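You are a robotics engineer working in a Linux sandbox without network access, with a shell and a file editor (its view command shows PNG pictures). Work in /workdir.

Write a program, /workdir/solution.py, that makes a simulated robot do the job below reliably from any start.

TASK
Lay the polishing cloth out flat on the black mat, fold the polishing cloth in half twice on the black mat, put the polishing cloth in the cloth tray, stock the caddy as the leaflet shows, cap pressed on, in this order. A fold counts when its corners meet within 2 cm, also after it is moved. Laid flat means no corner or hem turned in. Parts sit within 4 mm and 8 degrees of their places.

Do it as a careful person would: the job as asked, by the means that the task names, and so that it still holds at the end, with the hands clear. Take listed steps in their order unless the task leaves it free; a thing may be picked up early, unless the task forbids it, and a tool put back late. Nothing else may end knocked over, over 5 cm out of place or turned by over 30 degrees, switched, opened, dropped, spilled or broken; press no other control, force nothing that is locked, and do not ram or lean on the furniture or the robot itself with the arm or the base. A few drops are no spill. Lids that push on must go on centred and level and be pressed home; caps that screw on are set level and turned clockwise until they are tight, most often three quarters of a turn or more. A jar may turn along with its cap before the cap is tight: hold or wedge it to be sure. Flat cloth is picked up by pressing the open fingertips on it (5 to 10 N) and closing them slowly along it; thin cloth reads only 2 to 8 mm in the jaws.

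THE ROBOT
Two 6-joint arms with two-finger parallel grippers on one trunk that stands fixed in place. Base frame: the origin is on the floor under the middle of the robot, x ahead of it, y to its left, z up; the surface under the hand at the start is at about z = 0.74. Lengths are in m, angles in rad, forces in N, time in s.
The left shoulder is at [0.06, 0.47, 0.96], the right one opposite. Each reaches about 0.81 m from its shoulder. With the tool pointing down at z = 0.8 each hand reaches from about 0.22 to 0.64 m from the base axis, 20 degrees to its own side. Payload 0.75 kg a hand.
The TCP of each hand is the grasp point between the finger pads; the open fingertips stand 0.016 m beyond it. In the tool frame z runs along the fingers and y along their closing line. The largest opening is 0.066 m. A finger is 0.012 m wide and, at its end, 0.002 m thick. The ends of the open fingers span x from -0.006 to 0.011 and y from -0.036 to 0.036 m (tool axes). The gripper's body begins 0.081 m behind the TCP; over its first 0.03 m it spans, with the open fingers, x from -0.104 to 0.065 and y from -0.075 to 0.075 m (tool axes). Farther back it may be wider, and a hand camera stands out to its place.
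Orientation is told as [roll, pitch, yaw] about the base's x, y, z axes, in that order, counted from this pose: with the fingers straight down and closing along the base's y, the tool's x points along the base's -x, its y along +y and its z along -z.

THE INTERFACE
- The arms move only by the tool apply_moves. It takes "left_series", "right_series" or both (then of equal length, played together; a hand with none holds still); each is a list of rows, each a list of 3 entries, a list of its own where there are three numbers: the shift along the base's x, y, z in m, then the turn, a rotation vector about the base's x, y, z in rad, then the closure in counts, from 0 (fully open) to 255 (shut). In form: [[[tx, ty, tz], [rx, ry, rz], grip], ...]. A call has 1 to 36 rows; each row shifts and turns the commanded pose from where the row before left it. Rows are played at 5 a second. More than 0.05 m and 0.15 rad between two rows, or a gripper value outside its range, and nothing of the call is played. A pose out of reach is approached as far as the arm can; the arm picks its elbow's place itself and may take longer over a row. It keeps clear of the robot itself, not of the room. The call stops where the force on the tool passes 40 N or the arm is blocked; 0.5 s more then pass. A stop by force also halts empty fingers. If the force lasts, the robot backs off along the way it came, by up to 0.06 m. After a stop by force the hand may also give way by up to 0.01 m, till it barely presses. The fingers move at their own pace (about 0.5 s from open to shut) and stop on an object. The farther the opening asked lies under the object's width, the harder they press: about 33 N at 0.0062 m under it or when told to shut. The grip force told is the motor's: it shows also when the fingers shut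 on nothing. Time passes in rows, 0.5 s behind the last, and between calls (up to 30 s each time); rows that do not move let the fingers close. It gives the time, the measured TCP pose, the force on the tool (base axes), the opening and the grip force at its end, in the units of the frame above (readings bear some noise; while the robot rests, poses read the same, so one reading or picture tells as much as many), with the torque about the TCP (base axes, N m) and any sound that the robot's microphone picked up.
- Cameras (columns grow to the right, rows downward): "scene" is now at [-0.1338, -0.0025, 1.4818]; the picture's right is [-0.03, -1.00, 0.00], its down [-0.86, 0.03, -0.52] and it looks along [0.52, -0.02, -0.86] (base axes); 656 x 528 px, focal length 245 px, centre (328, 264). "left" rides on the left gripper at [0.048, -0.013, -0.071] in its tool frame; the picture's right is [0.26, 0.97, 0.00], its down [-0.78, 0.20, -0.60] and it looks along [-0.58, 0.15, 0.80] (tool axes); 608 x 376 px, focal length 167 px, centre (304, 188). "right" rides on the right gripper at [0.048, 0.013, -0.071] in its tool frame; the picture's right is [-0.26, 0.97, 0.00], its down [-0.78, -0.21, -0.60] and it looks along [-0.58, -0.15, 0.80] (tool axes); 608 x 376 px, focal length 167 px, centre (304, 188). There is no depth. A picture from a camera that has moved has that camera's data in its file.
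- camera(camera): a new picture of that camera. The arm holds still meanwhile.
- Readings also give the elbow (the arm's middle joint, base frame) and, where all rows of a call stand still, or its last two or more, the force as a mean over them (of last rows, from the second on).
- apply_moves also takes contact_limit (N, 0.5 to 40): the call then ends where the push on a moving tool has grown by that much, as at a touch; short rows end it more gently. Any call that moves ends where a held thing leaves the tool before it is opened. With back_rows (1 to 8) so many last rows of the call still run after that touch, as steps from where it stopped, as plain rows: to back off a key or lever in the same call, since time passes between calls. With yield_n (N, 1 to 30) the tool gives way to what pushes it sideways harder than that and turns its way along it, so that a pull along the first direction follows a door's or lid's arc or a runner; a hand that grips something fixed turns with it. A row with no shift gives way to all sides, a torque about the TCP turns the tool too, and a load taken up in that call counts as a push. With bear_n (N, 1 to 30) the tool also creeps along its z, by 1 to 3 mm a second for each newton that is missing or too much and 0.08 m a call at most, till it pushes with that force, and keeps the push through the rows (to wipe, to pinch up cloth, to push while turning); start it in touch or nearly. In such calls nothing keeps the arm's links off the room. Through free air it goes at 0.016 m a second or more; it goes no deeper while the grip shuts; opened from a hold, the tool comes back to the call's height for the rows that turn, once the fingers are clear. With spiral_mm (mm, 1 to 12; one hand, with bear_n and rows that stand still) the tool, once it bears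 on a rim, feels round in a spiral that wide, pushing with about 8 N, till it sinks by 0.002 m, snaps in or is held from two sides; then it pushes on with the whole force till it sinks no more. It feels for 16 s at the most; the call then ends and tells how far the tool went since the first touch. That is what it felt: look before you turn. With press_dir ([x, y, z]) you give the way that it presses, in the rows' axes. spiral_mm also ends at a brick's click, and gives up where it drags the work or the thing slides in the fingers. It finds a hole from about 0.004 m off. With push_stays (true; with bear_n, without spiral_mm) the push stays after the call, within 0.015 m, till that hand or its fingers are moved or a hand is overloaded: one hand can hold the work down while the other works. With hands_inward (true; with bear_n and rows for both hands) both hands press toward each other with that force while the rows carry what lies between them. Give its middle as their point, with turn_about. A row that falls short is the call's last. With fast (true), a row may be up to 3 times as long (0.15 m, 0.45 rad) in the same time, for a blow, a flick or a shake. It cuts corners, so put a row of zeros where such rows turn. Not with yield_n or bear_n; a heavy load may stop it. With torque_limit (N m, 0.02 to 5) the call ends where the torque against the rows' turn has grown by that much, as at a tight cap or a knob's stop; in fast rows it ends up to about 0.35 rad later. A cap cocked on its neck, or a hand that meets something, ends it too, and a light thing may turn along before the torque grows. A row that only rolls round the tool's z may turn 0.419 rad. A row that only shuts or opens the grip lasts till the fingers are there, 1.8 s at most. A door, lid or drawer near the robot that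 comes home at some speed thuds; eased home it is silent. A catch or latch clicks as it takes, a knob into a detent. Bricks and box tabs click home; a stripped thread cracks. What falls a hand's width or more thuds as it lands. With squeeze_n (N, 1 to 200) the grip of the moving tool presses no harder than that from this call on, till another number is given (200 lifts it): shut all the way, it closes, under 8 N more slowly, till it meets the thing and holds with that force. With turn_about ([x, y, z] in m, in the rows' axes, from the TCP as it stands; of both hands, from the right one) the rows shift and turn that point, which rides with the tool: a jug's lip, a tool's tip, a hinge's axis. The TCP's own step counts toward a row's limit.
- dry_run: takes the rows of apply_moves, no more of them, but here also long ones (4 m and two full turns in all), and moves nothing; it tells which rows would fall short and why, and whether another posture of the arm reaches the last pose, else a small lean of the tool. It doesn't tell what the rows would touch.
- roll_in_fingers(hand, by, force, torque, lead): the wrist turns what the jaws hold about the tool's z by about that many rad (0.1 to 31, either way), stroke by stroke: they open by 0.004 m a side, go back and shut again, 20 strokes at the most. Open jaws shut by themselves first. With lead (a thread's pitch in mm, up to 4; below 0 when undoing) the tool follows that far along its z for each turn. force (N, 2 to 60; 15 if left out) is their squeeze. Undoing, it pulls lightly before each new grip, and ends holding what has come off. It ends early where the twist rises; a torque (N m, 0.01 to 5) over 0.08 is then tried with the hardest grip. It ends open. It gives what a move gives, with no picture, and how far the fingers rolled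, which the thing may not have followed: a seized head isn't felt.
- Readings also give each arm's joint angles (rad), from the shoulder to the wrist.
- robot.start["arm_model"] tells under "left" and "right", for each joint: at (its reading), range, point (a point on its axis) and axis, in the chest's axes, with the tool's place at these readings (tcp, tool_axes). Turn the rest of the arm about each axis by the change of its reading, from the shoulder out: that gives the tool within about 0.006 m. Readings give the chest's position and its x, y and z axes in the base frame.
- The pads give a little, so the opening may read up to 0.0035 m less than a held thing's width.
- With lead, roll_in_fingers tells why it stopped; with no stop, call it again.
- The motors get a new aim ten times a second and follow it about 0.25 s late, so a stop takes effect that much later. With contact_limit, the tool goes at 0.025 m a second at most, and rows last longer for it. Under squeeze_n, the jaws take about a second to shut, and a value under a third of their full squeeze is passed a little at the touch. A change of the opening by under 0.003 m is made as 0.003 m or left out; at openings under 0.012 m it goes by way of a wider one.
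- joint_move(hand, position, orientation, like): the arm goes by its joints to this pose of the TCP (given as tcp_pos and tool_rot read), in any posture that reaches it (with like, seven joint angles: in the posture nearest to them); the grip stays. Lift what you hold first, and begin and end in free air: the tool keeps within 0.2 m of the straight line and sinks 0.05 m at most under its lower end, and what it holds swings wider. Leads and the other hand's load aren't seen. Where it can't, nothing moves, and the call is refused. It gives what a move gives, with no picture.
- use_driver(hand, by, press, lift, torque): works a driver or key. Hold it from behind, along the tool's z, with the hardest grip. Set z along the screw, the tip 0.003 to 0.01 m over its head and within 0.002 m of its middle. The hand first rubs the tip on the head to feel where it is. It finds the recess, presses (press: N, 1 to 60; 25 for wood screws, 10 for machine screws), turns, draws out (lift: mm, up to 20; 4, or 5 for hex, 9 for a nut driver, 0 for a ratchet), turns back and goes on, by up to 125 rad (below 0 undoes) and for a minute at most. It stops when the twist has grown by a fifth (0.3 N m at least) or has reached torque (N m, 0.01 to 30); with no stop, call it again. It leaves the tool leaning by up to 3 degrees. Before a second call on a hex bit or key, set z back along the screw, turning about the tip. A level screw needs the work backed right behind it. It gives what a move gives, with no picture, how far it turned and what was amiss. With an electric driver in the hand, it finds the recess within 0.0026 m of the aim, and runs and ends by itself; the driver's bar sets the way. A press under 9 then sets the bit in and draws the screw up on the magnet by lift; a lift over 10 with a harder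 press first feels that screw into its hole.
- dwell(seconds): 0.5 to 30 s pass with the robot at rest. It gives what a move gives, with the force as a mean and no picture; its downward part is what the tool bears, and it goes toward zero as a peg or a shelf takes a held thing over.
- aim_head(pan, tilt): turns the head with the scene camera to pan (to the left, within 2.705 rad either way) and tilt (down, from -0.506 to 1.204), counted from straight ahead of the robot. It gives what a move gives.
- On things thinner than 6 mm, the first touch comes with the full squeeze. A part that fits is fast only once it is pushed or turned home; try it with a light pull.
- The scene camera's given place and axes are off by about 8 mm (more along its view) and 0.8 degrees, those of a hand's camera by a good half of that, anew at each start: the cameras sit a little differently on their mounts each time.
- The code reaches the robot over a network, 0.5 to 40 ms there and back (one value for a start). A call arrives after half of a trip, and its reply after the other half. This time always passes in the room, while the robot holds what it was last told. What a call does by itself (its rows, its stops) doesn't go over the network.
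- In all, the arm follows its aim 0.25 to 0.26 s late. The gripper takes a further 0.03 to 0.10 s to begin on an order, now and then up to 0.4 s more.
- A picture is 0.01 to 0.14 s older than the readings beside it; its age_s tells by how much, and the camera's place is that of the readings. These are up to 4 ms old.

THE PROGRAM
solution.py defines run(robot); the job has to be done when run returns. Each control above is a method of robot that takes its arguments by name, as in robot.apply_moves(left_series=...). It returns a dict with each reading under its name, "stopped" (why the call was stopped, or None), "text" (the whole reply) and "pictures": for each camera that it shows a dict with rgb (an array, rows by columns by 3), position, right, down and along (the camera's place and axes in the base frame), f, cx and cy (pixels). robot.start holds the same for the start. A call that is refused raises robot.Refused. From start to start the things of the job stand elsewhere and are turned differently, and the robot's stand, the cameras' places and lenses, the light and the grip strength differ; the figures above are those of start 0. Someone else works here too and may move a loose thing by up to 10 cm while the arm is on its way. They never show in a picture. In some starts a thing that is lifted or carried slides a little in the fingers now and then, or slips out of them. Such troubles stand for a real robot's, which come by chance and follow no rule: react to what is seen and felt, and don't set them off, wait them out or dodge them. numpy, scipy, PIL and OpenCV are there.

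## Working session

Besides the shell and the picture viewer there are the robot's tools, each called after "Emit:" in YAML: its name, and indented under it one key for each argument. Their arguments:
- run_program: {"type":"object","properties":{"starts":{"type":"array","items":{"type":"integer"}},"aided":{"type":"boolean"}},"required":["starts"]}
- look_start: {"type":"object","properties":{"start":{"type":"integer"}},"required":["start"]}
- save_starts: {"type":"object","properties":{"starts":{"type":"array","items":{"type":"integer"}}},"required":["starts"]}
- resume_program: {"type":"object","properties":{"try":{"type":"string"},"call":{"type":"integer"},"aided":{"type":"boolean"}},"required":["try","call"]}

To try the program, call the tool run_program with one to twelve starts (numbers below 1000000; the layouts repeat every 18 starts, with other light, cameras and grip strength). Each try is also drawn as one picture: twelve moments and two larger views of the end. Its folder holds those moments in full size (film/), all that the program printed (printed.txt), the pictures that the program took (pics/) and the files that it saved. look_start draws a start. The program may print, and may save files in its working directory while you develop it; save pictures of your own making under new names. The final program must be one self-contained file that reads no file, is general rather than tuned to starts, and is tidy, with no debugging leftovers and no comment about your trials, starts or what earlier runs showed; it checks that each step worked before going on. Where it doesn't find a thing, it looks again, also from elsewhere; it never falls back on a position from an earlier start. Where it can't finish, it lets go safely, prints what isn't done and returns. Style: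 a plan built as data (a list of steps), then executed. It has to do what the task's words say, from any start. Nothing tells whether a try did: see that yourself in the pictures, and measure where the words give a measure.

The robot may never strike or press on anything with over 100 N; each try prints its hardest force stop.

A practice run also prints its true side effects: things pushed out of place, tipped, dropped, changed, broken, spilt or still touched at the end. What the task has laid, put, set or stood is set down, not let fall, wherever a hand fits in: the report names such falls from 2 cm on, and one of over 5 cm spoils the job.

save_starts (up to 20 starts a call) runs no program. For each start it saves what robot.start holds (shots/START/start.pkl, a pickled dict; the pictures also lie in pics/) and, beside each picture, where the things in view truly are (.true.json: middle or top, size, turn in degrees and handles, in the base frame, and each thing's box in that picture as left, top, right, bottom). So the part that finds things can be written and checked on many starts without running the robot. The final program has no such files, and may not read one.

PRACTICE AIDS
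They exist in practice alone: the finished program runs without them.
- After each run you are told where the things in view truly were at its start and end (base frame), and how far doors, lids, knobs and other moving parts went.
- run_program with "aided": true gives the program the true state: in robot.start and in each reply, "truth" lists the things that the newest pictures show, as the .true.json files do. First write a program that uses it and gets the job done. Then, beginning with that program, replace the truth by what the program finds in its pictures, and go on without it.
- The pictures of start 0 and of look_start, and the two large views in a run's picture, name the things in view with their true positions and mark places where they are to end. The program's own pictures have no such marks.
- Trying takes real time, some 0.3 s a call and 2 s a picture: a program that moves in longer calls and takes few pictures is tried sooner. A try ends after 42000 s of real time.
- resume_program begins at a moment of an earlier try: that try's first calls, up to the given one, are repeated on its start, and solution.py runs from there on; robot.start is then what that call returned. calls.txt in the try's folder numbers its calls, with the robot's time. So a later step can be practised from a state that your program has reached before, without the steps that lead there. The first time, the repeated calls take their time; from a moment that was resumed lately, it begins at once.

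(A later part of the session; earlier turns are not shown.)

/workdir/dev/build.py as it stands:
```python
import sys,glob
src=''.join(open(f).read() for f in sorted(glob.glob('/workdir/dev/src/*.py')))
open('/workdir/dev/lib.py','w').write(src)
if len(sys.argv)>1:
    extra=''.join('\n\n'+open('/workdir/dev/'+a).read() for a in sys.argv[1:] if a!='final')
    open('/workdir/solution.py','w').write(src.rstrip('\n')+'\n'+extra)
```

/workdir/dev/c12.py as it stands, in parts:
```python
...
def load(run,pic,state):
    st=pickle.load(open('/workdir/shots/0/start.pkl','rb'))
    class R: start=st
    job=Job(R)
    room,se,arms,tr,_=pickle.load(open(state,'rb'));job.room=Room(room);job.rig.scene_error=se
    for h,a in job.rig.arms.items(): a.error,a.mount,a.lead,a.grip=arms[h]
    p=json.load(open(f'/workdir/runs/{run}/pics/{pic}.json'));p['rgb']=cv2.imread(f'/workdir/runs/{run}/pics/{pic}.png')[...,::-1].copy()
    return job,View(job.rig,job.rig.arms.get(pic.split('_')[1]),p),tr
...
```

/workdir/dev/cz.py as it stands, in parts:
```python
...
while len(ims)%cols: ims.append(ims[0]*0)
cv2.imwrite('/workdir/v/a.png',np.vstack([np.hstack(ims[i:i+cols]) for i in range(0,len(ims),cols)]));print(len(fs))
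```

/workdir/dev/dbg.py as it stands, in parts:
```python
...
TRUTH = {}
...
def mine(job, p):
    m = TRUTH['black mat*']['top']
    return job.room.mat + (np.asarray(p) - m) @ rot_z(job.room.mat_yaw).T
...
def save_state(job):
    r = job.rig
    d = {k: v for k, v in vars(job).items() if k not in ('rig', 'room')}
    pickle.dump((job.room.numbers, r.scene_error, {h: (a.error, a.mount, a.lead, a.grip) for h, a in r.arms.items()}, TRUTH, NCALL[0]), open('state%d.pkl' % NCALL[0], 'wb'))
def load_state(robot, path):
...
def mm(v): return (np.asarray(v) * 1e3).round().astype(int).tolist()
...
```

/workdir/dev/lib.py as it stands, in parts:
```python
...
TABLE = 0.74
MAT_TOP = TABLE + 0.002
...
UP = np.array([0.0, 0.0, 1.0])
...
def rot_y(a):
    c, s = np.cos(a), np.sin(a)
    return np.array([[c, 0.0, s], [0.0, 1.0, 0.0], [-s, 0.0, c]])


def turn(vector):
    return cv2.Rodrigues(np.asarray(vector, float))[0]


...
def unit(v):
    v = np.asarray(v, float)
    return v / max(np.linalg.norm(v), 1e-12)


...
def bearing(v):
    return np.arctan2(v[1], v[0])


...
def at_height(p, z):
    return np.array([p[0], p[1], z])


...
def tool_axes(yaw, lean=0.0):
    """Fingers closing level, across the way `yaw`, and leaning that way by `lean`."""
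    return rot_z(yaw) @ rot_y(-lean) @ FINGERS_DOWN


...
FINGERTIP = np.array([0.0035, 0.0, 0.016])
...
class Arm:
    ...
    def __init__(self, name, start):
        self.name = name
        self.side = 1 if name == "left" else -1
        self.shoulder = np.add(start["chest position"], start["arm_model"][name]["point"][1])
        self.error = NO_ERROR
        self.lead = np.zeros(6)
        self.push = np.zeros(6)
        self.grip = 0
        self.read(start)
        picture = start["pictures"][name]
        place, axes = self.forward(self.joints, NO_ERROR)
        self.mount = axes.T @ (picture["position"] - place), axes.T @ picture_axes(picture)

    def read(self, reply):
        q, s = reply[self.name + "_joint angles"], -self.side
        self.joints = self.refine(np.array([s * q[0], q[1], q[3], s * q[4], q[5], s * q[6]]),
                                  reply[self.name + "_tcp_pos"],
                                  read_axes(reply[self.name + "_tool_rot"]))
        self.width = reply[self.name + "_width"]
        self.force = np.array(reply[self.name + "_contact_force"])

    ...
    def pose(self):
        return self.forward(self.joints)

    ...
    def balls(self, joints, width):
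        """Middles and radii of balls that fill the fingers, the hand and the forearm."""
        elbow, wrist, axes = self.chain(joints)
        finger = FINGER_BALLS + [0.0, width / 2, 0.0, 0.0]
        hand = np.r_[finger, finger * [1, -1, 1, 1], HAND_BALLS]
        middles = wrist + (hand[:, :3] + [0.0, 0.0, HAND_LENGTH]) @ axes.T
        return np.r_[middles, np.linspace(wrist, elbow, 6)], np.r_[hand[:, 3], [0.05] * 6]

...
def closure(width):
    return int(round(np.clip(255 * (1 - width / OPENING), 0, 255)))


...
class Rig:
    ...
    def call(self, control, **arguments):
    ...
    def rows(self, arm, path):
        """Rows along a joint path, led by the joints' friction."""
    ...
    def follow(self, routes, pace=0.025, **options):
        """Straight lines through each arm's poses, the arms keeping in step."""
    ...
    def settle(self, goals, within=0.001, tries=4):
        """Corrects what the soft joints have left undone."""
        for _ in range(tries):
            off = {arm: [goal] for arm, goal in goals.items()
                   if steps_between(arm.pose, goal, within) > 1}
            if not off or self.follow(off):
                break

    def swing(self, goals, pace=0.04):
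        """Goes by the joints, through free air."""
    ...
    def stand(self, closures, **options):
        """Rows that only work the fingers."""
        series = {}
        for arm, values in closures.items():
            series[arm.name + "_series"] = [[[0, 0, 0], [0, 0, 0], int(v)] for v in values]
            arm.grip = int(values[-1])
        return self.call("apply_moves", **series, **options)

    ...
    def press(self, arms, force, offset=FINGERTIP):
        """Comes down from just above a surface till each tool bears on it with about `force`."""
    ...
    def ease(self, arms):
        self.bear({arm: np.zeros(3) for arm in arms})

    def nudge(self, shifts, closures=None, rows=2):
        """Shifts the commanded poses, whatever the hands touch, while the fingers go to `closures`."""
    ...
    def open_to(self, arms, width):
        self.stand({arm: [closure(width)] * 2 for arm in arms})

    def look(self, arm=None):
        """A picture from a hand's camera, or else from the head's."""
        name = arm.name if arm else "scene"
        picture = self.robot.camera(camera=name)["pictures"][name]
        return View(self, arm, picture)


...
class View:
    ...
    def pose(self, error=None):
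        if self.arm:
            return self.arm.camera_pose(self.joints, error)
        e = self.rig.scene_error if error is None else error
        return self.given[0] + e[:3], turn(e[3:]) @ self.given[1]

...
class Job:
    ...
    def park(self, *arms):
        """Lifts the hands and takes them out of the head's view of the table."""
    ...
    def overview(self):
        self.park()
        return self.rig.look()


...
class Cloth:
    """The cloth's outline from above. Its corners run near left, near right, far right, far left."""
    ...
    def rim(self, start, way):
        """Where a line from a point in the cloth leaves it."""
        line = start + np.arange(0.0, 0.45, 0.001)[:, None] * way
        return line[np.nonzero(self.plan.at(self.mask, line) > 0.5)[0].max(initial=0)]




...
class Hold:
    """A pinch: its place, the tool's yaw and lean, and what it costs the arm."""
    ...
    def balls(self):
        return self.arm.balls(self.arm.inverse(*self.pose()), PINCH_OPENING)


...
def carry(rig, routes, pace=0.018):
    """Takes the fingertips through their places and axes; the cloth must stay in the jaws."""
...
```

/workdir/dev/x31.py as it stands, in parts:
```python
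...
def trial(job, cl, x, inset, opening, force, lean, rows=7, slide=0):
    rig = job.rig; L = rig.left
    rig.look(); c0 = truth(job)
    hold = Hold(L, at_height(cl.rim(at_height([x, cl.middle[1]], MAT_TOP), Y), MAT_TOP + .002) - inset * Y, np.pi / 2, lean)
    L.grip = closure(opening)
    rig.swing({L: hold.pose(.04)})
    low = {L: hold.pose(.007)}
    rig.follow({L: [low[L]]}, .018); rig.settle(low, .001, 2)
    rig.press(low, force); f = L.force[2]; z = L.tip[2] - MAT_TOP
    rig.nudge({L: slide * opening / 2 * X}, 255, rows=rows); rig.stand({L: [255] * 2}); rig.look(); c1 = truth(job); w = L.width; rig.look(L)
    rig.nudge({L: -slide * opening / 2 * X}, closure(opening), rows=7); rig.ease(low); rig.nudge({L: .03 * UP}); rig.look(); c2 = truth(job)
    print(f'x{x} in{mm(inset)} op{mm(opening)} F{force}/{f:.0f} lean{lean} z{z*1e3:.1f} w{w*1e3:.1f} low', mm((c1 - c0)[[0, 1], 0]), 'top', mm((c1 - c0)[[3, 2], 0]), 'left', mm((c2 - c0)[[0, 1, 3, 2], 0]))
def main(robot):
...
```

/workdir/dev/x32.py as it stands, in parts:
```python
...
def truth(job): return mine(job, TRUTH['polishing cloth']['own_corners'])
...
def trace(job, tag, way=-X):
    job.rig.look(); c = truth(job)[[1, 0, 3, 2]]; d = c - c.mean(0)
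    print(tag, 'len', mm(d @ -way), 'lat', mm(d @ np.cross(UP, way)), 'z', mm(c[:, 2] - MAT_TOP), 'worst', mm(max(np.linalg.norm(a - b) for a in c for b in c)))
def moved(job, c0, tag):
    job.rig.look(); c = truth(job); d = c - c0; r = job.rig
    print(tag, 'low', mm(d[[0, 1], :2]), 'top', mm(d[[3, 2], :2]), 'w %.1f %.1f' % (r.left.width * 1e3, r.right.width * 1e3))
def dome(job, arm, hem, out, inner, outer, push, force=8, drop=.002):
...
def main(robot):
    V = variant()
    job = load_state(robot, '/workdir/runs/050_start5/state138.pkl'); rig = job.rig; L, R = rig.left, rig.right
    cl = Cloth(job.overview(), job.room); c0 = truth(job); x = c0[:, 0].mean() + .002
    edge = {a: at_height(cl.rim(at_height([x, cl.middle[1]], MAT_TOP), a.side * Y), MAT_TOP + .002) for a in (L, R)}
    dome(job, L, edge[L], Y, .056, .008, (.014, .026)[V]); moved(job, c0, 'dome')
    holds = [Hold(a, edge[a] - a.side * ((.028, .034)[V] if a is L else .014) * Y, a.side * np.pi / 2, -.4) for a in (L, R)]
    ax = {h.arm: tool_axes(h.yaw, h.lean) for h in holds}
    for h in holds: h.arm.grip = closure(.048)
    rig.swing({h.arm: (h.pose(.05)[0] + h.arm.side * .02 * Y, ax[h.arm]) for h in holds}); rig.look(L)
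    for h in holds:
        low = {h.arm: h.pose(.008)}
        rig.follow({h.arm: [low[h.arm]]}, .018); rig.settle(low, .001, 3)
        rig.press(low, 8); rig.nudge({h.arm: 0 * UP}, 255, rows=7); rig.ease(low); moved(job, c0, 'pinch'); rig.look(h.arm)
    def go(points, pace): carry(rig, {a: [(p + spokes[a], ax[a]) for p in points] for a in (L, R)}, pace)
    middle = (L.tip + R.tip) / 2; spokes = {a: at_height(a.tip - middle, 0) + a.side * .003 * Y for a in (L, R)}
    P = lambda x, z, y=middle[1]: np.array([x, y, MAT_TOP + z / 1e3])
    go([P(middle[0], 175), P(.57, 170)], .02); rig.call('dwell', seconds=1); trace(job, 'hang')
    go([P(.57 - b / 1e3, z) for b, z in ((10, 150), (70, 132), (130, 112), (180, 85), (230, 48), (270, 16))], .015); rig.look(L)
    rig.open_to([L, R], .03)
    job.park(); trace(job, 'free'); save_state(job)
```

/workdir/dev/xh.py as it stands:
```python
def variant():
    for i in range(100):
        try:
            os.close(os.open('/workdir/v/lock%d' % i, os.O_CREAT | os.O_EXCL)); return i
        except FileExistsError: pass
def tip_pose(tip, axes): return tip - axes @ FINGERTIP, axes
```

Emit:
resume_program:
  try: "050_start5"
  call: 138
  aided: true

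```text
start 5: the program ran to its end; ended at 268 s after 51 calls; force stops 0; side effects: none; picture: runs/062_start5/film.png
truly, at the start (base frame, m): polishing cloth middle [0.409, 0.319, 0.741], its own corners [[0.254, 0.477, 0.741], [0.251, 0.175, 0.741], [0.555, 0.167, 0.742], [0.558, 0.467, 0.741]], 100% lying open; black mat top [0.455, -0.05, 0.742], turned -90.0 degrees; cloth tray top [0.38, -0.397, 0.744], turned -94.0 degrees; cleaning caddy middle [0.594, 0.324, 0.756], turned 98.0 degrees; dropper bottle middle [0.705, -0.269, 0.78], turned 14.0 degrees; dust blower middle [0.714, -0.375, 0.797], turned 174.0 degrees; swab tube middle [0.567, -0.531, 0.78], turned 108.0 degrees; dropper cap middle [0.612, -0.306, 0.75], turned 33.0 degrees; cloth tray middle [0.38, -0.397, 0.752], turned -94.0 degrees
truly, at the end (base frame, m): polishing cloth middle [0.349, -0.022, 0.747], its own corners [[0.434, 0.044, 0.744], [0.433, 0.021, 0.747], [0.409, 0.056, 0.747], [0.423, 0.051, 0.743]], 28% lying open; black mat top [0.455, -0.05, 0.742], turned -90.0 degrees; cloth tray top [0.38, -0.397, 0.744], turned -94.0 degrees; cleaning caddy middle [0.594, 0.324, 0.756], turned 98.0 degrees; dropper bottle middle [0.705, -0.269, 0.78], turned 14.0 degrees; dust blower middle [0.714, -0.375, 0.797], turned 174.0 degrees; swab tube middle [0.567, -0.531, 0.78], turned 108.0 degrees; dropper cap middle [0.612, -0.306, 0.75], turned 33.0 degrees; cloth tray middle [0.38, -0.397, 0.752], turned -94.0 degrees
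dome low [[-2, 1], [0, 2]] top [[0, 2], [0, 2]] w 41.5 3.6
pinch low [[22, 18], [-11, 17]] top [[23, 18], [-33, 29]] w 3.6 47.5
pinch low [[14, -6], [-10, -9]] top [[16, -6], [-28, 8]] w 3.6 3.0
hang len [3, -13, -12, 22] lat [17, -6, 3, -15] z [33, 30, 36, 61] worst 48
free len [8, 9, -2, -16] lat [22, -1, -8, -13] z [5, 2, 1, 5] worst 42
```

Emit:
resume_program:
  try: "050_start5"
  call: 138
  aided: true

```text
start 5: the program ran to its end; ended at 278 s after 52 calls; force stops 0; side effects: none; picture: runs/063_start5/film.png
truly, at the start (base frame, m): polishing cloth middle [0.409, 0.319, 0.741], its own corners [[0.254, 0.477, 0.741], [0.251, 0.175, 0.741], [0.555, 0.167, 0.742], [0.558, 0.467, 0.741]], 100% lying open; black mat top [0.455, -0.05, 0.742], turned -90.0 degrees; cloth tray top [0.38, -0.397, 0.744], turned -94.0 degrees; cleaning caddy middle [0.594, 0.324, 0.756], turned 98.0 degrees; dropper bottle middle [0.705, -0.269, 0.78], turned 14.0 degrees; dust blower middle [0.714, -0.375, 0.797], turned 174.0 degrees; swab tube middle [0.567, -0.531, 0.78], turned 108.0 degrees; dropper cap middle [0.612, -0.306, 0.75], turned 33.0 degrees; cloth tray middle [0.38, -0.397, 0.752], turned -94.0 degrees
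truly, at the end (base frame, m): polishing cloth middle [0.356, -0.019, 0.749], its own corners [[0.428, 0.069, 0.743], [0.425, 0.038, 0.746], [0.431, 0.037, 0.75], [0.406, 0.079, 0.744]], 30% lying open; black mat top [0.455, -0.05, 0.742], turned -90.0 degrees; cloth tray top [0.38, -0.397, 0.744], turned -94.0 degrees; cleaning caddy middle [0.594, 0.324, 0.756], turned 98.0 degrees; dropper bottle middle [0.705, -0.269, 0.78], turned 14.0 degrees; dust blower middle [0.714, -0.375, 0.797], turned 174.0 degrees; swab tube middle [0.567, -0.531, 0.78], turned 108.0 degrees; dropper cap middle [0.612, -0.306, 0.75], turned 33.0 degrees; cloth tray middle [0.38, -0.397, 0.752], turned -94.0 degrees
dome low [[0, 1], [0, 2]] top [[2, 2], [1, 1]] w 30.3 3.6
pinch low [[21, 18], [-13, 17]] top [[19, 18], [-16, 17]] w 2.2 47.6
pinch low [[16, 7], [-7, -9]] top [[14, 6], [-11, -7]] w 2.2 5.6
hang len [21, -27, -19, 24] lat [10, -22, -6, 17] z [45, 34, 34, 44] worst 65
free len [3, 5, -17, 9] lat [18, -13, -23, 19] z [4, 1, 2, 8] worst 49
```

```bash
cd /workdir; cat > dev/mh.py <<'E'
# mh.py RUN[,RUN] nhand: last n hand pictures + the final scene of each run, one row a run
import sys,cv2,numpy as np,glob,json
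n=int(sys.argv[2]);W=min(400,1800//(n+1));H=W*3//4;rows=[]
for r in sys.argv[1].split(','):
    fs=sorted(glob.glob(f'/workdir/runs/{r}*/pics/*.png'),key=lambda f:int(f.split('/')[-1].split('_')[0]))
    ims=[]
    for f in [f for f in fs if 'scene' not in f][-n:]+[f for f in fs if 'scene' in f][-1:]:
        im=cv2.imread(f)
        if 'scene' in f:
            j=json.load(open(f[:-3]+'json'));s=j['f']/245
            c=np.array([0.42,-0.12,0.76])-j['position'];z=c@j['along'];u=int(328+j['f']*(c@j['right'])/z);v=int(264+j['f']*(c@j['down'])/z)
            w,h=int(84*s),int(63*s);im=im[v-h:v+h,u-w:u+w]
        else: im=np.ascontiguousarray(im[::-1,::-1][76:,104:504])
        im=cv2.resize(im,(W,H),interpolation=cv2.INTER_CUBIC);cv2.putText(im,r+':'+f.split('/')[-1][:5],(4,16),0,0.5,(0,0,255),2);ims.append(im)
    rows.append(np.hstack(ims+[ims[0]*0]*(n+1-len(ims))))
cv2.imwrite('/workdir/v/a.png',np.vstack(rows))
E
python3 dev/mh.py 062,063 5
```

```text
(no output)
```

View /workdir/v/a.png

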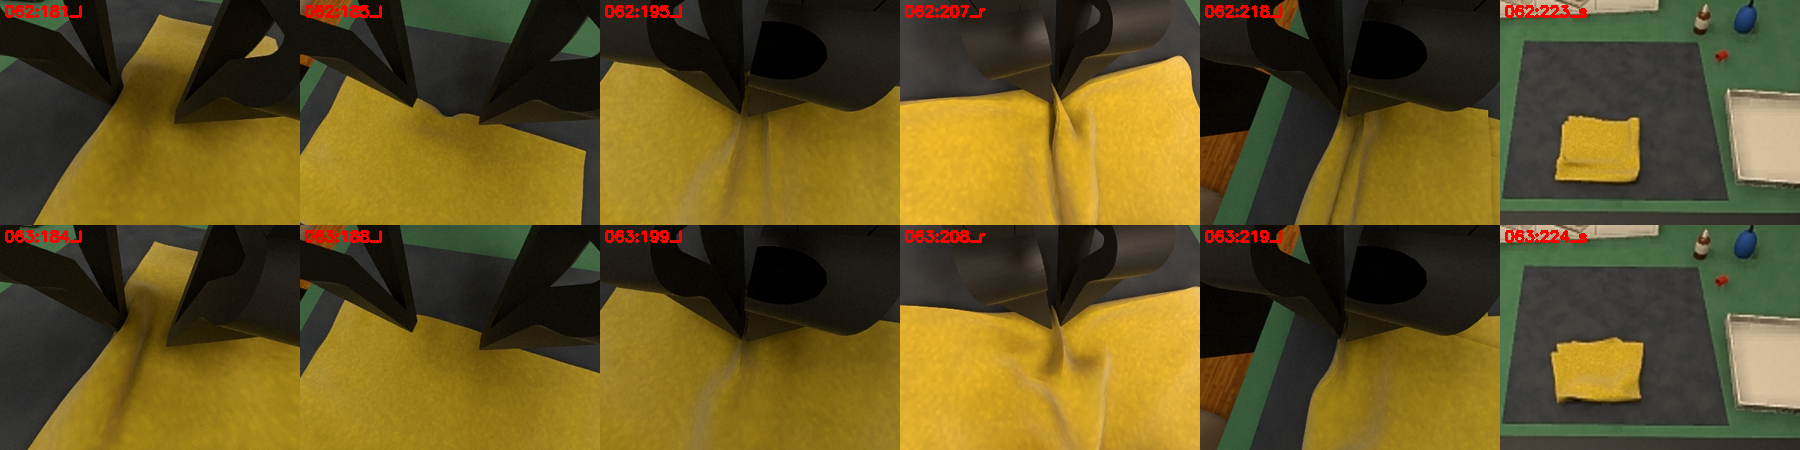

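```bash
cd /workdir; python3 - <<'E'
s=open('dev/x32.py').read()
a=s.index("    cl = Cloth(job.overview()"); b=s.index("    def go(points")
s=s[:a]+'''    cl = Cloth(job.overview(), job.room); c0 = truth(job); nl, nr, fr, fl = cl.corners; print(mm(c0[:, :2]), mm(cl.corners[:, :2]))
    along = unit(at_height(fl + fr - nl - nr, 0)); across = np.cross(UP, along)
    mid = {L: c0.mean(0), R: nr + .150 * along}
    edge = {a: at_height(cl.rim(at_height(mid[a], MAT_TOP) - a.side * .03 * across, a.side * across), MAT_TOP + .002) for a in (L, R)}; print([mm(e) for e in edge.values()])
    if V == 0: dome(job, L, edge[L], Y, .046, .008, .026); moved(job, c0, 'dome')
    holds = [Hold(a, edge[a] - a.side * (.020 if a is L else .016) * across, a.side * np.pi / 2 + bearing(along), -.4) for a in (L, R)]
    ax = {h.arm: tool_axes(h.yaw, h.lean) for h in holds}
    for h in holds: h.arm.grip = closure(.043)
    rig.swing({h.arm: (h.pose(.05)[0] + h.arm.side * .02 * Y, ax[h.arm]) for h in holds}); rig.look(L)
    low = {h.arm: h.pose(.008) for h in holds}
    rig.follow({a: [p] for a, p in low.items()}, .018); rig.settle(low, .001, 3)
    rig.press(low, 8); rig.nudge({a: 0 * UP for a in low}, 255, rows=7); rig.ease(low); moved(job, c0, 'pinch'); rig.look(L); rig.look(R)
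'''+s[b:]
open('dev/x32.py','w').write(s)
E
python3 dev/build.py dbg.py xh.py x32.py; rm -f v/lock*
```

```text
(no output)
```

Emit:
resume_program:
  try: "050_start5"
  call: 138
  aided: true

```text
start 5: the program ran to its end; ended at 258 s after 44 calls; force stops 0; side effects: none; picture: runs/064_start5/film.png
truly, at the start (base frame, m): polishing cloth middle [0.409, 0.319, 0.741], its own corners [[0.254, 0.477, 0.741], [0.251, 0.175, 0.741], [0.555, 0.167, 0.742], [0.558, 0.467, 0.741]], 100% lying open; black mat top [0.455, -0.05, 0.742], turned -90.0 degrees; cloth tray top [0.38, -0.397, 0.744], turned -94.0 degrees; cleaning caddy middle [0.594, 0.324, 0.756], turned 98.0 degrees; dropper bottle middle [0.705, -0.269, 0.78], turned 14.0 degrees; dust blower middle [0.714, -0.375, 0.797], turned 174.0 degrees; swab tube middle [0.567, -0.531, 0.78], turned 108.0 degrees; dropper cap middle [0.612, -0.306, 0.75], turned 33.0 degrees; cloth tray middle [0.38, -0.397, 0.752], turned -94.0 degrees
truly, at the end (base frame, m): polishing cloth middle [0.351, -0.024, 0.747], its own corners [[0.434, 0.026, 0.743], [0.436, 0.039, 0.744], [0.439, 0.038, 0.748], [0.42, 0.041, 0.743]], 28% lying open; black mat top [0.455, -0.05, 0.742], turned -90.0 degrees; cloth tray top [0.38, -0.397, 0.744], turned -94.0 degrees; cleaning caddy middle [0.594, 0.324, 0.756], turned 98.0 degrees; dropper bottle middle [0.705, -0.269, 0.78], turned 14.0 degrees; dust blower middle [0.714, -0.375, 0.797], turned 174.0 degrees; swab tube middle [0.567, -0.531, 0.78], turned 108.0 degrees; dropper cap middle [0.612, -0.306, 0.75], turned 33.0 degrees; cloth tray middle [0.38, -0.397, 0.752], turned -94.0 degrees
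[[286, 63], [577, 41], [580, 43], [288, 63]] [[283, 60], [279, -81], [570, -103], [579, 44]]
[[433, 60, 744], [429, -88, 744]]
dome low [[7, 8], [3, 4]] top [[8, 8], [4, 3]] w 20.2 3.6
   [call 163 stopped: stopped in row 6 (right hand): the held thing left the tool; the commanded pose is now the measured one]
pinch low [[11, 4], [-12, 5]] top [[15, 7], [-12, 6]] w 3.4 2.0
hang len [3, -6, -10, 12] lat [1, 3, -6, 1] z [36, 30, 40, 38] worst 23
free len [4, 2, -12, 7] lat [-3, 10, -5, -2] z [2, 1, 1, 6] worst 21
```

Emit:
resume_program:
  try: "050_start5"
  call: 138
  aided: true

```text
start 5: the program ran to its end; ended at 238 s after 30 calls; force stops 0; side effects: none; picture: runs/065_start5/film.png
truly, at the start (base frame, m): polishing cloth middle [0.409, 0.319, 0.741], its own corners [[0.254, 0.477, 0.741], [0.251, 0.175, 0.741], [0.555, 0.167, 0.742], [0.558, 0.467, 0.741]], 100% lying open; black mat top [0.455, -0.05, 0.742], turned -90.0 degrees; cloth tray top [0.38, -0.397, 0.744], turned -94.0 degrees; cleaning caddy middle [0.594, 0.324, 0.756], turned 98.0 degrees; dropper bottle middle [0.705, -0.269, 0.78], turned 14.0 degrees; dust blower middle [0.714, -0.375, 0.797], turned 174.0 degrees; swab tube middle [0.567, -0.531, 0.78], turned 108.0 degrees; dropper cap middle [0.612, -0.306, 0.75], turned 33.0 degrees; cloth tray middle [0.38, -0.397, 0.752], turned -94.0 degrees
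truly, at the end (base frame, m): polishing cloth middle [0.372, -0.051, 0.748], its own corners [[0.453, -0.081, 0.743], [0.478, -0.064, 0.747], [0.43, 0.038, 0.744], [0.411, 0.073, 0.744]], 37% lying open; black mat top [0.455, -0.05, 0.742], turned -90.0 degrees; cloth tray top [0.38, -0.397, 0.744], turned -94.0 degrees; cleaning caddy middle [0.594, 0.324, 0.756], turned 98.0 degrees; dropper bottle middle [0.705, -0.269, 0.78], turned 14.0 degrees; dust blower middle [0.714, -0.375, 0.797], turned 174.0 degrees; swab tube middle [0.567, -0.531, 0.78], turned 108.0 degrees; dropper cap middle [0.612, -0.306, 0.75], turned 33.0 degrees; cloth tray middle [0.38, -0.397, 0.752], turned -94.0 degrees
[[286, 63], [577, 41], [580, 43], [288, 63]] [[283, 60], [279, -81], [570, -103], [579, 44]]
[[433, 60, 744], [429, -88, 744]]
pinch low [[-11, -16], [-8, -16]] top [[8, 0], [-19, 1]] w 2.0 2.0
hang len [32, -57, 14, 11] lat [41, 67, -64, -44] z [1, 1, 36, 33] worst 153
free len [35, 10, -32, -13] lat [55, 72, -81, -46] z [5, 1, 2, 2] worst 160
```

```bash
cd /workdir; python3 dev/mh.py 064,065 4
```

```text
(no output)
```

View /workdir/v/a.png

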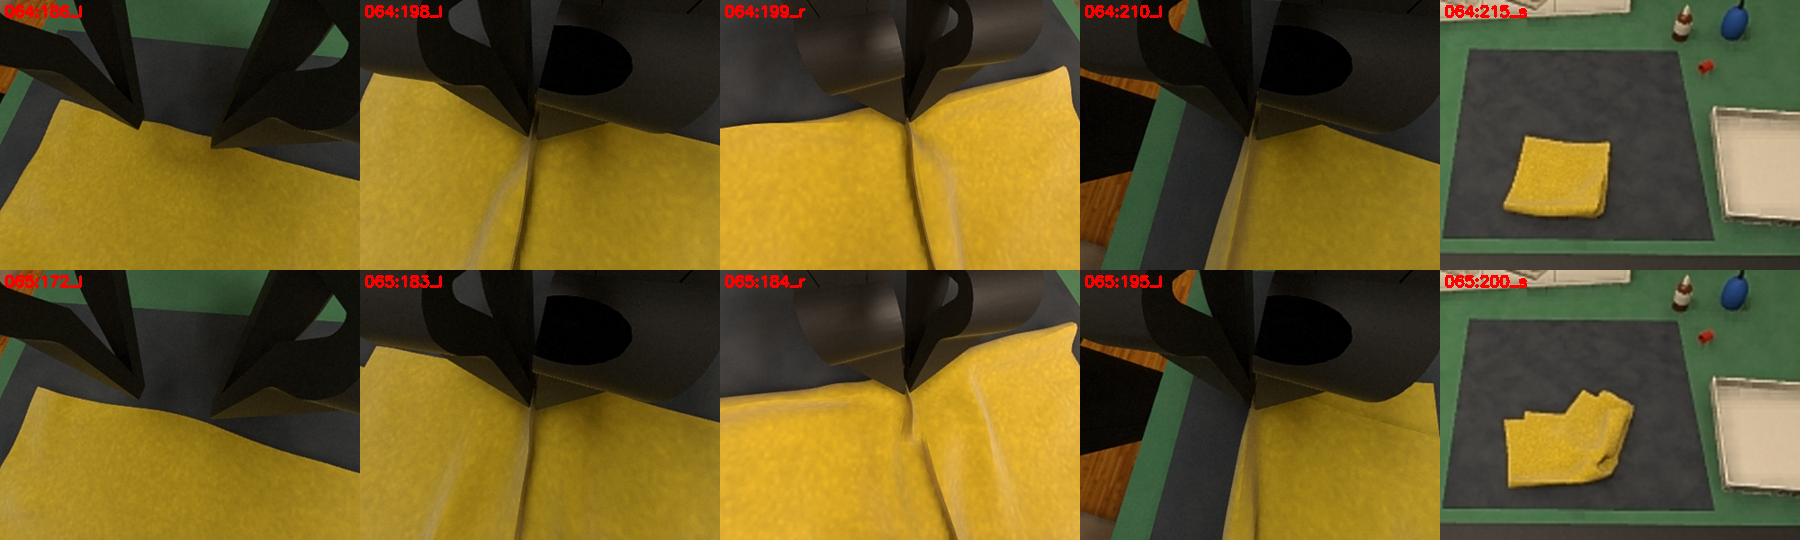

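```bash
cd /workdir
python3 - <<'E'
s=open('dev/x32.py').read()
s=s.replace("if V == 0: dome(","dome(")
s=s.replace("    go([P(.57 - b / 1e3, z) for","    ax = {a: rot_y(-(.65, .65, .35)[V]) @ v for a, v in ax.items()}; go([P(.58, 165)], .02); prof = ((10, 150), (70, 132), (130, 112), (180, 85), (230, 48), (270, 16)) if V != 1 else ((10, 150), (70, 125), (130, 95), (180, 62), (220, 32), (250, 16))\n    go([P(.58 - b / 1e3, z) for b, z in prof], .015); trace(job, 'down'); print(mm([min(b[0][:, 2] - b[1]) - TABLE for b in [a.balls(a.joints, .03) for a in (L, R)]])); rig.look(L)\n    #go([P(.57 - b / 1e3, z) for")
s=s.replace("rig.press(low, 8); rig.nudge({a: 0 * UP for a in low}, 255, rows=7);","rig.press(low, 8); rig.nudge({a: 0 * UP for a in low}, 255, rows=7); rig.stand({a: [255] * 2 for a in low});")
open('dev/x32.py','w').write(s)
E
python3 dev/build.py dbg.py xh.py x32.py; rm -f v/lock*
```

```text
(no output)
```

Emit:
resume_program:
  try: "050_start5"
  call: 138
  aided: true

```text
start 5: the program ran to its end; ended at 260 s after 47 calls; force stops 0; side effects: none; picture: runs/066_start5/film.png
truly, at the start (base frame, m): polishing cloth middle [0.409, 0.319, 0.741], its own corners [[0.254, 0.477, 0.741], [0.251, 0.175, 0.741], [0.555, 0.167, 0.742], [0.558, 0.467, 0.741]], 100% lying open; black mat top [0.455, -0.05, 0.742], turned -90.0 degrees; cloth tray top [0.38, -0.397, 0.744], turned -94.0 degrees; cleaning caddy middle [0.594, 0.324, 0.756], turned 98.0 degrees; dropper bottle middle [0.705, -0.269, 0.78], turned 14.0 degrees; dust blower middle [0.714, -0.375, 0.797], turned 174.0 degrees; swab tube middle [0.567, -0.531, 0.78], turned 108.0 degrees; dropper cap middle [0.612, -0.306, 0.75], turned 33.0 degrees; cloth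 tray middle [0.38, -0.397, 0.752], turned -94.0 degrees
truly, at the end (base frame, m): polishing cloth middle [0.471, -0.049, 0.757], its own corners [[0.519, -0.005, 0.743], [0.563, -0.045, 0.743], [0.533, 0.031, 0.745], [0.489, 0.051, 0.744]], 29% lying open; black mat top [0.455, -0.05, 0.742], turned -90.0 degrees; cloth tray top [0.38, -0.397, 0.744], turned -94.0 degrees; cleaning caddy middle [0.594, 0.324, 0.756], turned 98.0 degrees; dropper bottle middle [0.705, -0.269, 0.78], turned 14.0 degrees; dust blower middle [0.714, -0.375, 0.797], turned 174.0 degrees; swab tube middle [0.567, -0.531, 0.78], turned 108.0 degrees; dropper cap middle [0.612, -0.306, 0.75], turned 33.0 degrees; cloth tray middle [0.38, -0.397, 0.752], turned -94.0 degrees
[[286, 63], [577, 41], [580, 43], [288, 63]] [[283, 60], [279, -81], [570, -103], [579, 44]]
[[433, 60, 744], [429, -88, 744]]
dome low [[0, 3], [1, 3]] top [[3, 3], [1, 2]] w 20.8 3.6
pinch low [[-15, -24], [-14, -4]] top [[9, 0], [-17, -1]] w 2.3 2.9
hang len [10, -15, -11, 16] lat [45, 23, -45, -24] z [1, 1, 39, 35] worst 100
down len [36, -7, -28, -1] lat [56, 17, -45, -27] z [1, 2, 1, 1] worst 120
[102, 112]
free len [37, -7, -37, 7] lat [53, 13, -43, -23] z [1, 1, 2, 3] worst 121
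```

Emit:
resume_program:
  try: "050_start5"
  call: 138
  aided: true

```text
start 5: the program ran to its end; ended at 262 s after 46 calls; force stops 0; side effects: none; picture: runs/067_start5/film.png
truly, at the start (base frame, m): polishing cloth middle [0.409, 0.319, 0.741], its own corners [[0.254, 0.477, 0.741], [0.251, 0.175, 0.741], [0.555, 0.167, 0.742], [0.558, 0.467, 0.741]], 100% lying open; black mat top [0.455, -0.05, 0.742], turned -90.0 degrees; cloth tray top [0.38, -0.397, 0.744], turned -94.0 degrees; cleaning caddy middle [0.594, 0.324, 0.756], turned 98.0 degrees; dropper bottle middle [0.705, -0.269, 0.78], turned 14.0 degrees; dust blower middle [0.714, -0.375, 0.797], turned 174.0 degrees; swab tube middle [0.567, -0.531, 0.78], turned 108.0 degrees; dropper cap middle [0.612, -0.306, 0.75], turned 33.0 degrees; cloth tray middle [0.38, -0.397, 0.752], turned -94.0 degrees
truly, at the end (base frame, m): polishing cloth middle [0.46, -0.081, 0.747], its own corners [[0.505, 0.012, 0.743], [0.52, 0.001, 0.743], [0.518, 0.002, 0.747], [0.487, 0.015, 0.744]], 30% lying open; black mat top [0.455, -0.05, 0.742], turned -90.0 degrees; cloth tray top [0.38, -0.397, 0.744], turned -94.0 degrees; cleaning caddy middle [0.594, 0.324, 0.756], turned 98.0 degrees; dropper bottle middle [0.705, -0.269, 0.78], turned 14.0 degrees; dust blower middle [0.714, -0.375, 0.797], turned 174.0 degrees; swab tube middle [0.567, -0.531, 0.78], turned 108.0 degrees; dropper cap middle [0.612, -0.306, 0.75], turned 33.0 degrees; cloth tray middle [0.38, -0.397, 0.752], turned -94.0 degrees
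[[286, 63], [577, 41], [580, 43], [288, 63]] [[283, 60], [279, -81], [570, -103], [579, 44]]
[[433, 60, 744], [429, -88, 744]]
dome low [[-1, 2], [0, 2]] top [[1, 2], [0, 2]] w 20.5 3.6
pinch low [[4, -9], [-17, 1]] top [[11, -4], [-18, 4]] w 3.0 2.9
hang len [14, -10, -23, 18] lat [10, -5, -13, 8] z [36, 31, 44, 37] worst 47
down len [12, -2, -20, 10] lat [11, -5, -13, 8] z [1, 1, 1, 3] worst 39
[97, 108]
free len [13, -3, -21, 11] lat [6, -4, -7, 5] z [1, 1, 2, 5] worst 36
```

```bash
cd /workdir; python3 dev/mh.py 066,067 4
```

```text
(no output)
```

View /workdir/v/a.png

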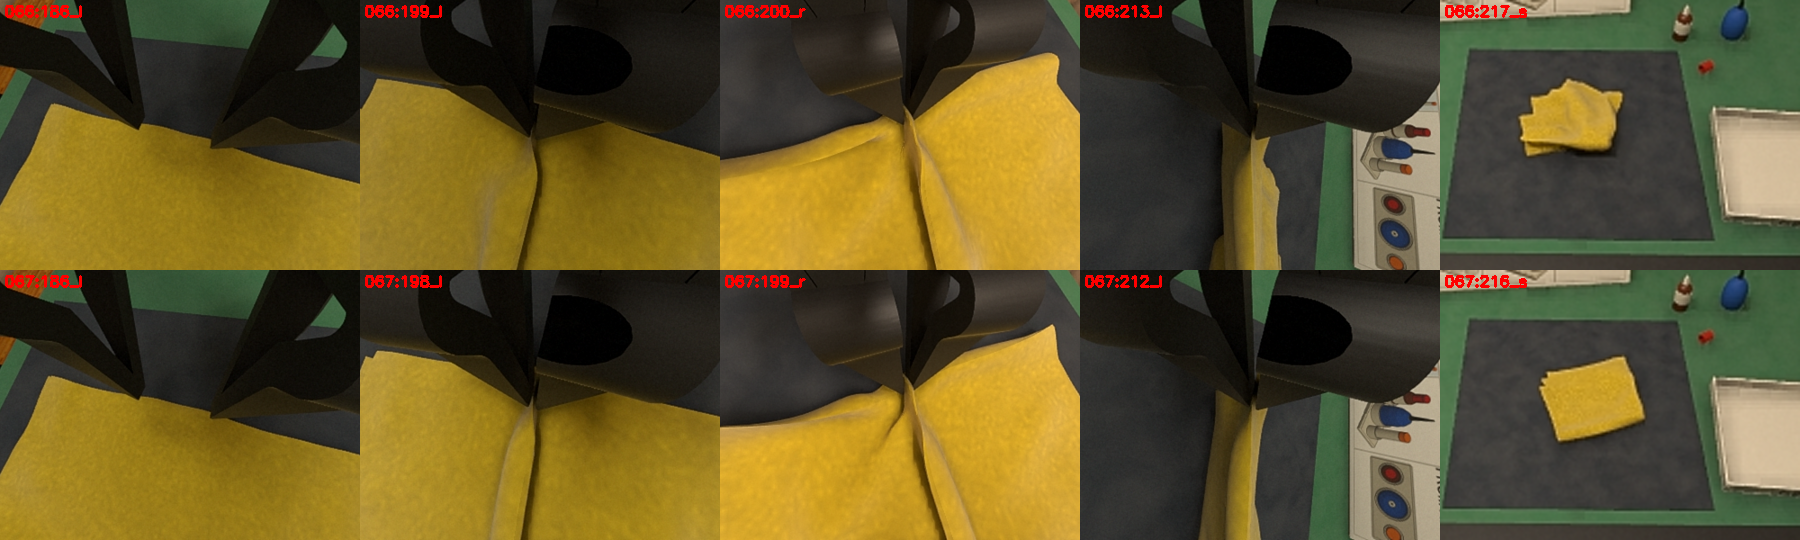

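```bash
cd /workdir
cat > dev/x33.py <<'E'
def report(job, cl, on_mat): pass
def truth(job): return mine(job, TRUTH['polishing cloth']['own_corners'])
X, Y = np.eye(3)[:2]
def trace(job, tag, way=-X):
    job.rig.look(); c = truth(job)[[2, 1, 0, 3]]; d = c - c.mean(0)
    w = max(np.linalg.norm(a - b) for a in c for b in c)
    print(tag, 'len', mm(d @ -way), 'lat', mm(d @ np.cross(UP, way)), 'z', mm(c[:, 2] - MAT_TOP), 'worst', mm(w)); return w
def moved(job, c0, tag):
    job.rig.look(); c = truth(job); d = c - c0; r = job.rig
    print(tag, 'low', mm(d[[0, 1], :2]), 'top', mm(d[[3, 2], :2]), 'w %.1f %.1f' % (r.left.width * 1e3, r.right.width * 1e3)); return d
def hump(job, arm, hem, out, inner, outer, lift, force=8, drop=.002):
    rig = job.rig; opening = inner + outer
    ax = turn(np.cross(UP, out) * np.arcsin(drop / opening)) @ tool_axes(bearing(out) - np.pi / 2)
    p = at_height(hem + (outer - inner) / 2 * out, MAT_TOP + .0025)
    pose = lambda z: (p + z * UP - ax @ FINGERTIP, ax)
    arm.grip = closure(opening)
    rig.swing({arm: pose(.05)})
    low = {arm: pose(.007)}
    rig.follow({arm: [low[arm]]}, .018); rig.settle(low, .001, 3)
    rig.press(low, force)
    rig.nudge({arm: -out * (opening / 2 + .003)}, 255, rows=12); rig.stand({arm: [255] * 2}); rig.ease(low); print('w%.1f' % (arm.width * 1e3))
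    tip = at_height(arm.tip, MAT_TOP)
    carry(rig, {arm: [(tip + lift * UP, ax)]}, .012); rig.look(arm)
    carry(rig, {arm: [(tip + .016 * UP, ax)]}, .012)
    rig.open_to([arm], .02); rig.nudge({arm: .02 * out + .01 * UP}, closure(.06), rows=4); rig.nudge({arm: .04 * UP}, rows=3)
def main(robot):
    V = variant()
    job = load_state(robot, '/workdir/runs/050_start5/state138.pkl'); rig = job.rig; L, R = rig.left, rig.right
    cl = Cloth(job.overview(), job.room); c0 = truth(job); nl, nr, fr, fl = cl.corners
    along = unit(at_height(fl + fr - nl - nr, 0)); across = np.cross(UP, along)
    mid = {L: c0.mean(0), R: nr + .150 * along}
    edge = {a: at_height(cl.rim(at_height(mid[a], MAT_TOP) - a.side * .03 * across, a.side * across), MAT_TOP + .002) for a in (L, R)}
    hump(job, L, edge[L], across, .048, .008, (.04, .06)[V]); moved(job, c0, 'hump')
    cl = Cloth(job.overview(), job.room); nl, nr, fr, fl = cl.corners
    mid = {L: truth(job).mean(0), R: nr + .150 * along}
    edge = {a: at_height(cl.rim(at_height(mid[a], MAT_TOP) - a.side * .03 * across, a.side * across), MAT_TOP + .002) for a in (L, R)}; print([mm(e) for e in edge.values()])
    holds = [Hold(a, edge[a] - a.side * (.020 if a is L else .016) * across, a.side * np.pi / 2 + bearing(along), -.4) for a in (L, R)]
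    ax = {h.arm: tool_axes(h.yaw, h.lean) for h in holds}
    for h in holds: h.arm.grip = closure(.043)
    rig.swing({h.arm: (h.pose(.05)[0] + h.arm.side * .02 * Y, ax[h.arm]) for h in holds}); rig.look(L)
    low = {h.arm: h.pose(.008) for h in holds}
    rig.follow({a: [p] for a, p in low.items()}, .018); rig.settle(low, .001, 3)
    rig.press(low, 8); rig.nudge({a: 0 * UP for a in low}, 255, rows=7); rig.stand({a: [255] * 2 for a in low}); rig.ease(low); d = moved(job, c0, 'pinch'); rig.look(L); rig.look(R)
    if d[0, 0] - d[1, 0] < .015: return
    def go(points, pace): carry(rig, {a: [(p + spokes[a], ax[a]) for p in points] for a in (L, R)}, pace)
    middle = (L.tip + R.tip) / 2; spokes = {a: at_height(a.tip - middle, 0) + a.side * .003 * Y for a in (L, R)}
    P = lambda x, z, y=middle[1]: np.array([x, y, MAT_TOP + z / 1e3])
    go([P(middle[0], 175), P(.57, 170)], .02); rig.call('dwell', seconds=1); trace(job, 'hang'); save_state(job)
    go([P(.57 - b / 1e3, z) for b, z in ((10, 150), (70, 132), (130, 112), (180, 85), (230, 48), (270, 16))], .015)
    rig.open_to([L, R], .03)
    job.park(); trace(job, 'free'); save_state(job)
E
python3 dev/build.py dbg.py xh.py x33.py; rm -f v/lock*
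```

```text
(no output)
```

Emit:
resume_program:
  try: "050_start5"
  call: 138
  aided: true

```text
start 5: the program ran to its end; ended at 249 s after 38 calls; force stops 0; side effects: lens cloth is still touched; picture: runs/068_start5/film.png
truly, at the start (base frame, m): polishing cloth middle [0.409, 0.319, 0.741], its own corners [[0.254, 0.477, 0.741], [0.251, 0.175, 0.741], [0.555, 0.167, 0.742], [0.558, 0.467, 0.741]], 100% lying open; black mat top [0.455, -0.05, 0.742], turned -90.0 degrees; cloth tray top [0.38, -0.397, 0.744], turned -94.0 degrees; cleaning caddy middle [0.594, 0.324, 0.756], turned 98.0 degrees; dropper bottle middle [0.705, -0.269, 0.78], turned 14.0 degrees; dust blower middle [0.714, -0.375, 0.797], turned 174.0 degrees; swab tube middle [0.567, -0.531, 0.78], turned 108.0 degrees; dropper cap middle [0.612, -0.306, 0.75], turned 33.0 degrees; cloth tray middle [0.38, -0.397, 0.752], turned -94.0 degrees
truly, at the end (base frame, m): polishing cloth middle [0.414, -0.027, 0.747], its own corners [[0.274, 0.056, 0.743], [0.557, 0.03, 0.743], [0.544, 0.04, 0.746], [0.293, 0.055, 0.744]], 44% lying open; black mat top [0.455, -0.05, 0.742], turned -90.0 degrees; cloth tray top [0.38, -0.397, 0.744], turned -94.0 degrees; cleaning caddy middle [0.594, 0.324, 0.756], turned 98.0 degrees; dropper bottle middle [0.705, -0.269, 0.78], turned 14.0 degrees; dust blower middle [0.714, -0.375, 0.797], turned 174.0 degrees; swab tube middle [0.567, -0.531, 0.78], turned 108.0 degrees; cloth tray middle [0.38, -0.397, 0.752], turned -94.0 degrees; leaflet middle [0.857, 0.046, 0.873], turned -85.0 degrees
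w8.2
hump low [[14, 12], [-3, 1]] top [[33, 8], [-9, 1]] w 59.8 3.6
[[440, 33, 744], [425, -92, 744]]
pinch low [[-12, -4], [-20, -7]] top [[5, -5], [-36, 1]] w 2.3 2.0
```

Emit:
resume_program:
  try: "050_start5"
  call: 138
  aided: true

```text
start 5: the program ran to its end; ended at 271 s after 49 calls; force stops 0; side effects: none; picture: runs/069_start5/film.png
truly, at the start (base frame, m): polishing cloth middle [0.409, 0.319, 0.741], its own corners [[0.254, 0.477, 0.741], [0.251, 0.175, 0.741], [0.555, 0.167, 0.742], [0.558, 0.467, 0.741]], 100% lying open; black mat top [0.455, -0.05, 0.742], turned -90.0 degrees; cloth tray top [0.38, -0.397, 0.744], turned -94.0 degrees; cleaning caddy middle [0.594, 0.324, 0.756], turned 98.0 degrees; dropper bottle middle [0.705, -0.269, 0.78], turned 14.0 degrees; dust blower middle [0.714, -0.375, 0.797], turned 174.0 degrees; swab tube middle [0.567, -0.531, 0.78], turned 108.0 degrees; dropper cap middle [0.612, -0.306, 0.75], turned 33.0 degrees; cloth tray middle [0.38, -0.397, 0.752], turned -94.0 degrees
truly, at the end (base frame, m): polishing cloth middle [0.357, -0.031, 0.748], its own corners [[0.458, 0.03, 0.743], [0.428, 0.026, 0.746], [0.426, 0.031, 0.749], [0.41, 0.055, 0.744]], 28% lying open; black mat top [0.455, -0.05, 0.742], turned -90.0 degrees; cloth tray top [0.38, -0.397, 0.744], turned -94.0 degrees; cleaning caddy middle [0.594, 0.324, 0.756], turned 98.0 degrees; dropper bottle middle [0.705, -0.269, 0.78], turned 14.0 degrees; dust blower middle [0.714, -0.375, 0.797], turned 174.0 degrees; swab tube middle [0.567, -0.531, 0.78], turned 108.0 degrees; dropper cap middle [0.612, -0.306, 0.75], turned 33.0 degrees; cloth tray middle [0.38, -0.397, 0.752], turned -94.0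 degrees
w2.5
hump low [[51, 24], [-6, 2]] top [[56, 22], [-34, 10]] w 59.9 3.6
[[448, 45, 744], [431, -92, 744]]
pinch low [[27, 13], [-20, -2]] top [[42, 15], [-46, 6]] w 3.6 2.2
hang len [20, 14, -22, -13] lat [4, 9, -4, -8] z [59, 54, 15, 50] worst 61
free len [-4, -2, 28, -21] lat [5, 10, 5, -19] z [7, 4, 1, 2] worst 54
```

```bash
cd /workdir; python3 dev/mh.py 068,069 4
```

```text
(no output)
```

View /workdir/v/a.png

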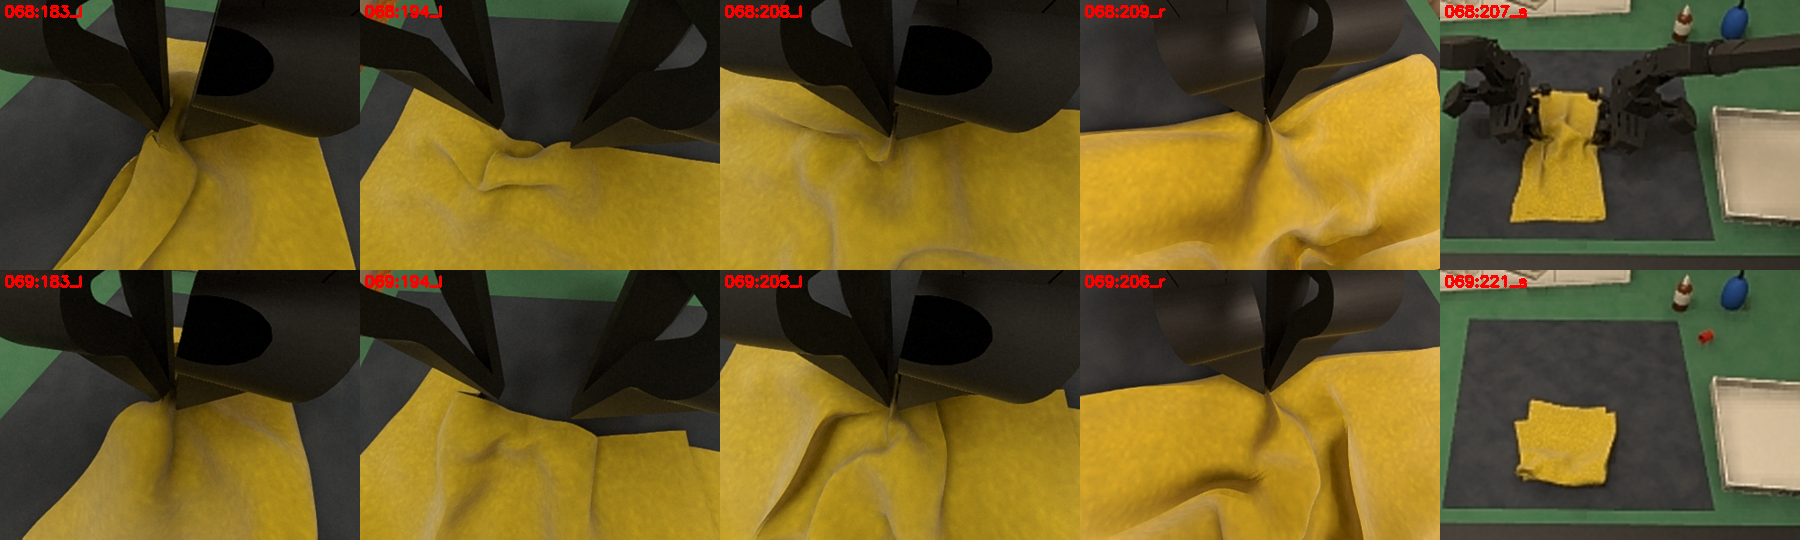

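```bash
cd /workdir
python3 - <<'E'
s=open('dev/x31.py').read()
a=s.index("    sets = ")
s=s[:a]+'''    sets = [[(.433, .04, .043, 8, -.33), (.35, .02, .043, 8, -.33), (.52, .02, .043, 8, -.33)],
            [(.433, .06, .043, 8, -.33), (.35, .06, .043, 8, -.33), (.52, .06, .043, 8, -.33)],
            [(.433, .03, .05, 8, -.33), (.35, .04, .05, 8, -.33), (.52, .04, .05, 8, -.33)]][V]
    for s in sets: trial(job, cl, *s)
'''
s=s.replace("mm((c1 - c0)[[0, 1], 0])","mm((c1 - c0)[[0, 1], :2])").replace("mm((c1 - c0)[[3, 2], 0])","mm((c1 - c0)[[3, 2], :2])")
open('dev/x31.py','w').write(s)
E
python3 dev/build.py dbg.py xh.py x31.py; rm -f v/lock*
```

```text
(no output)
```

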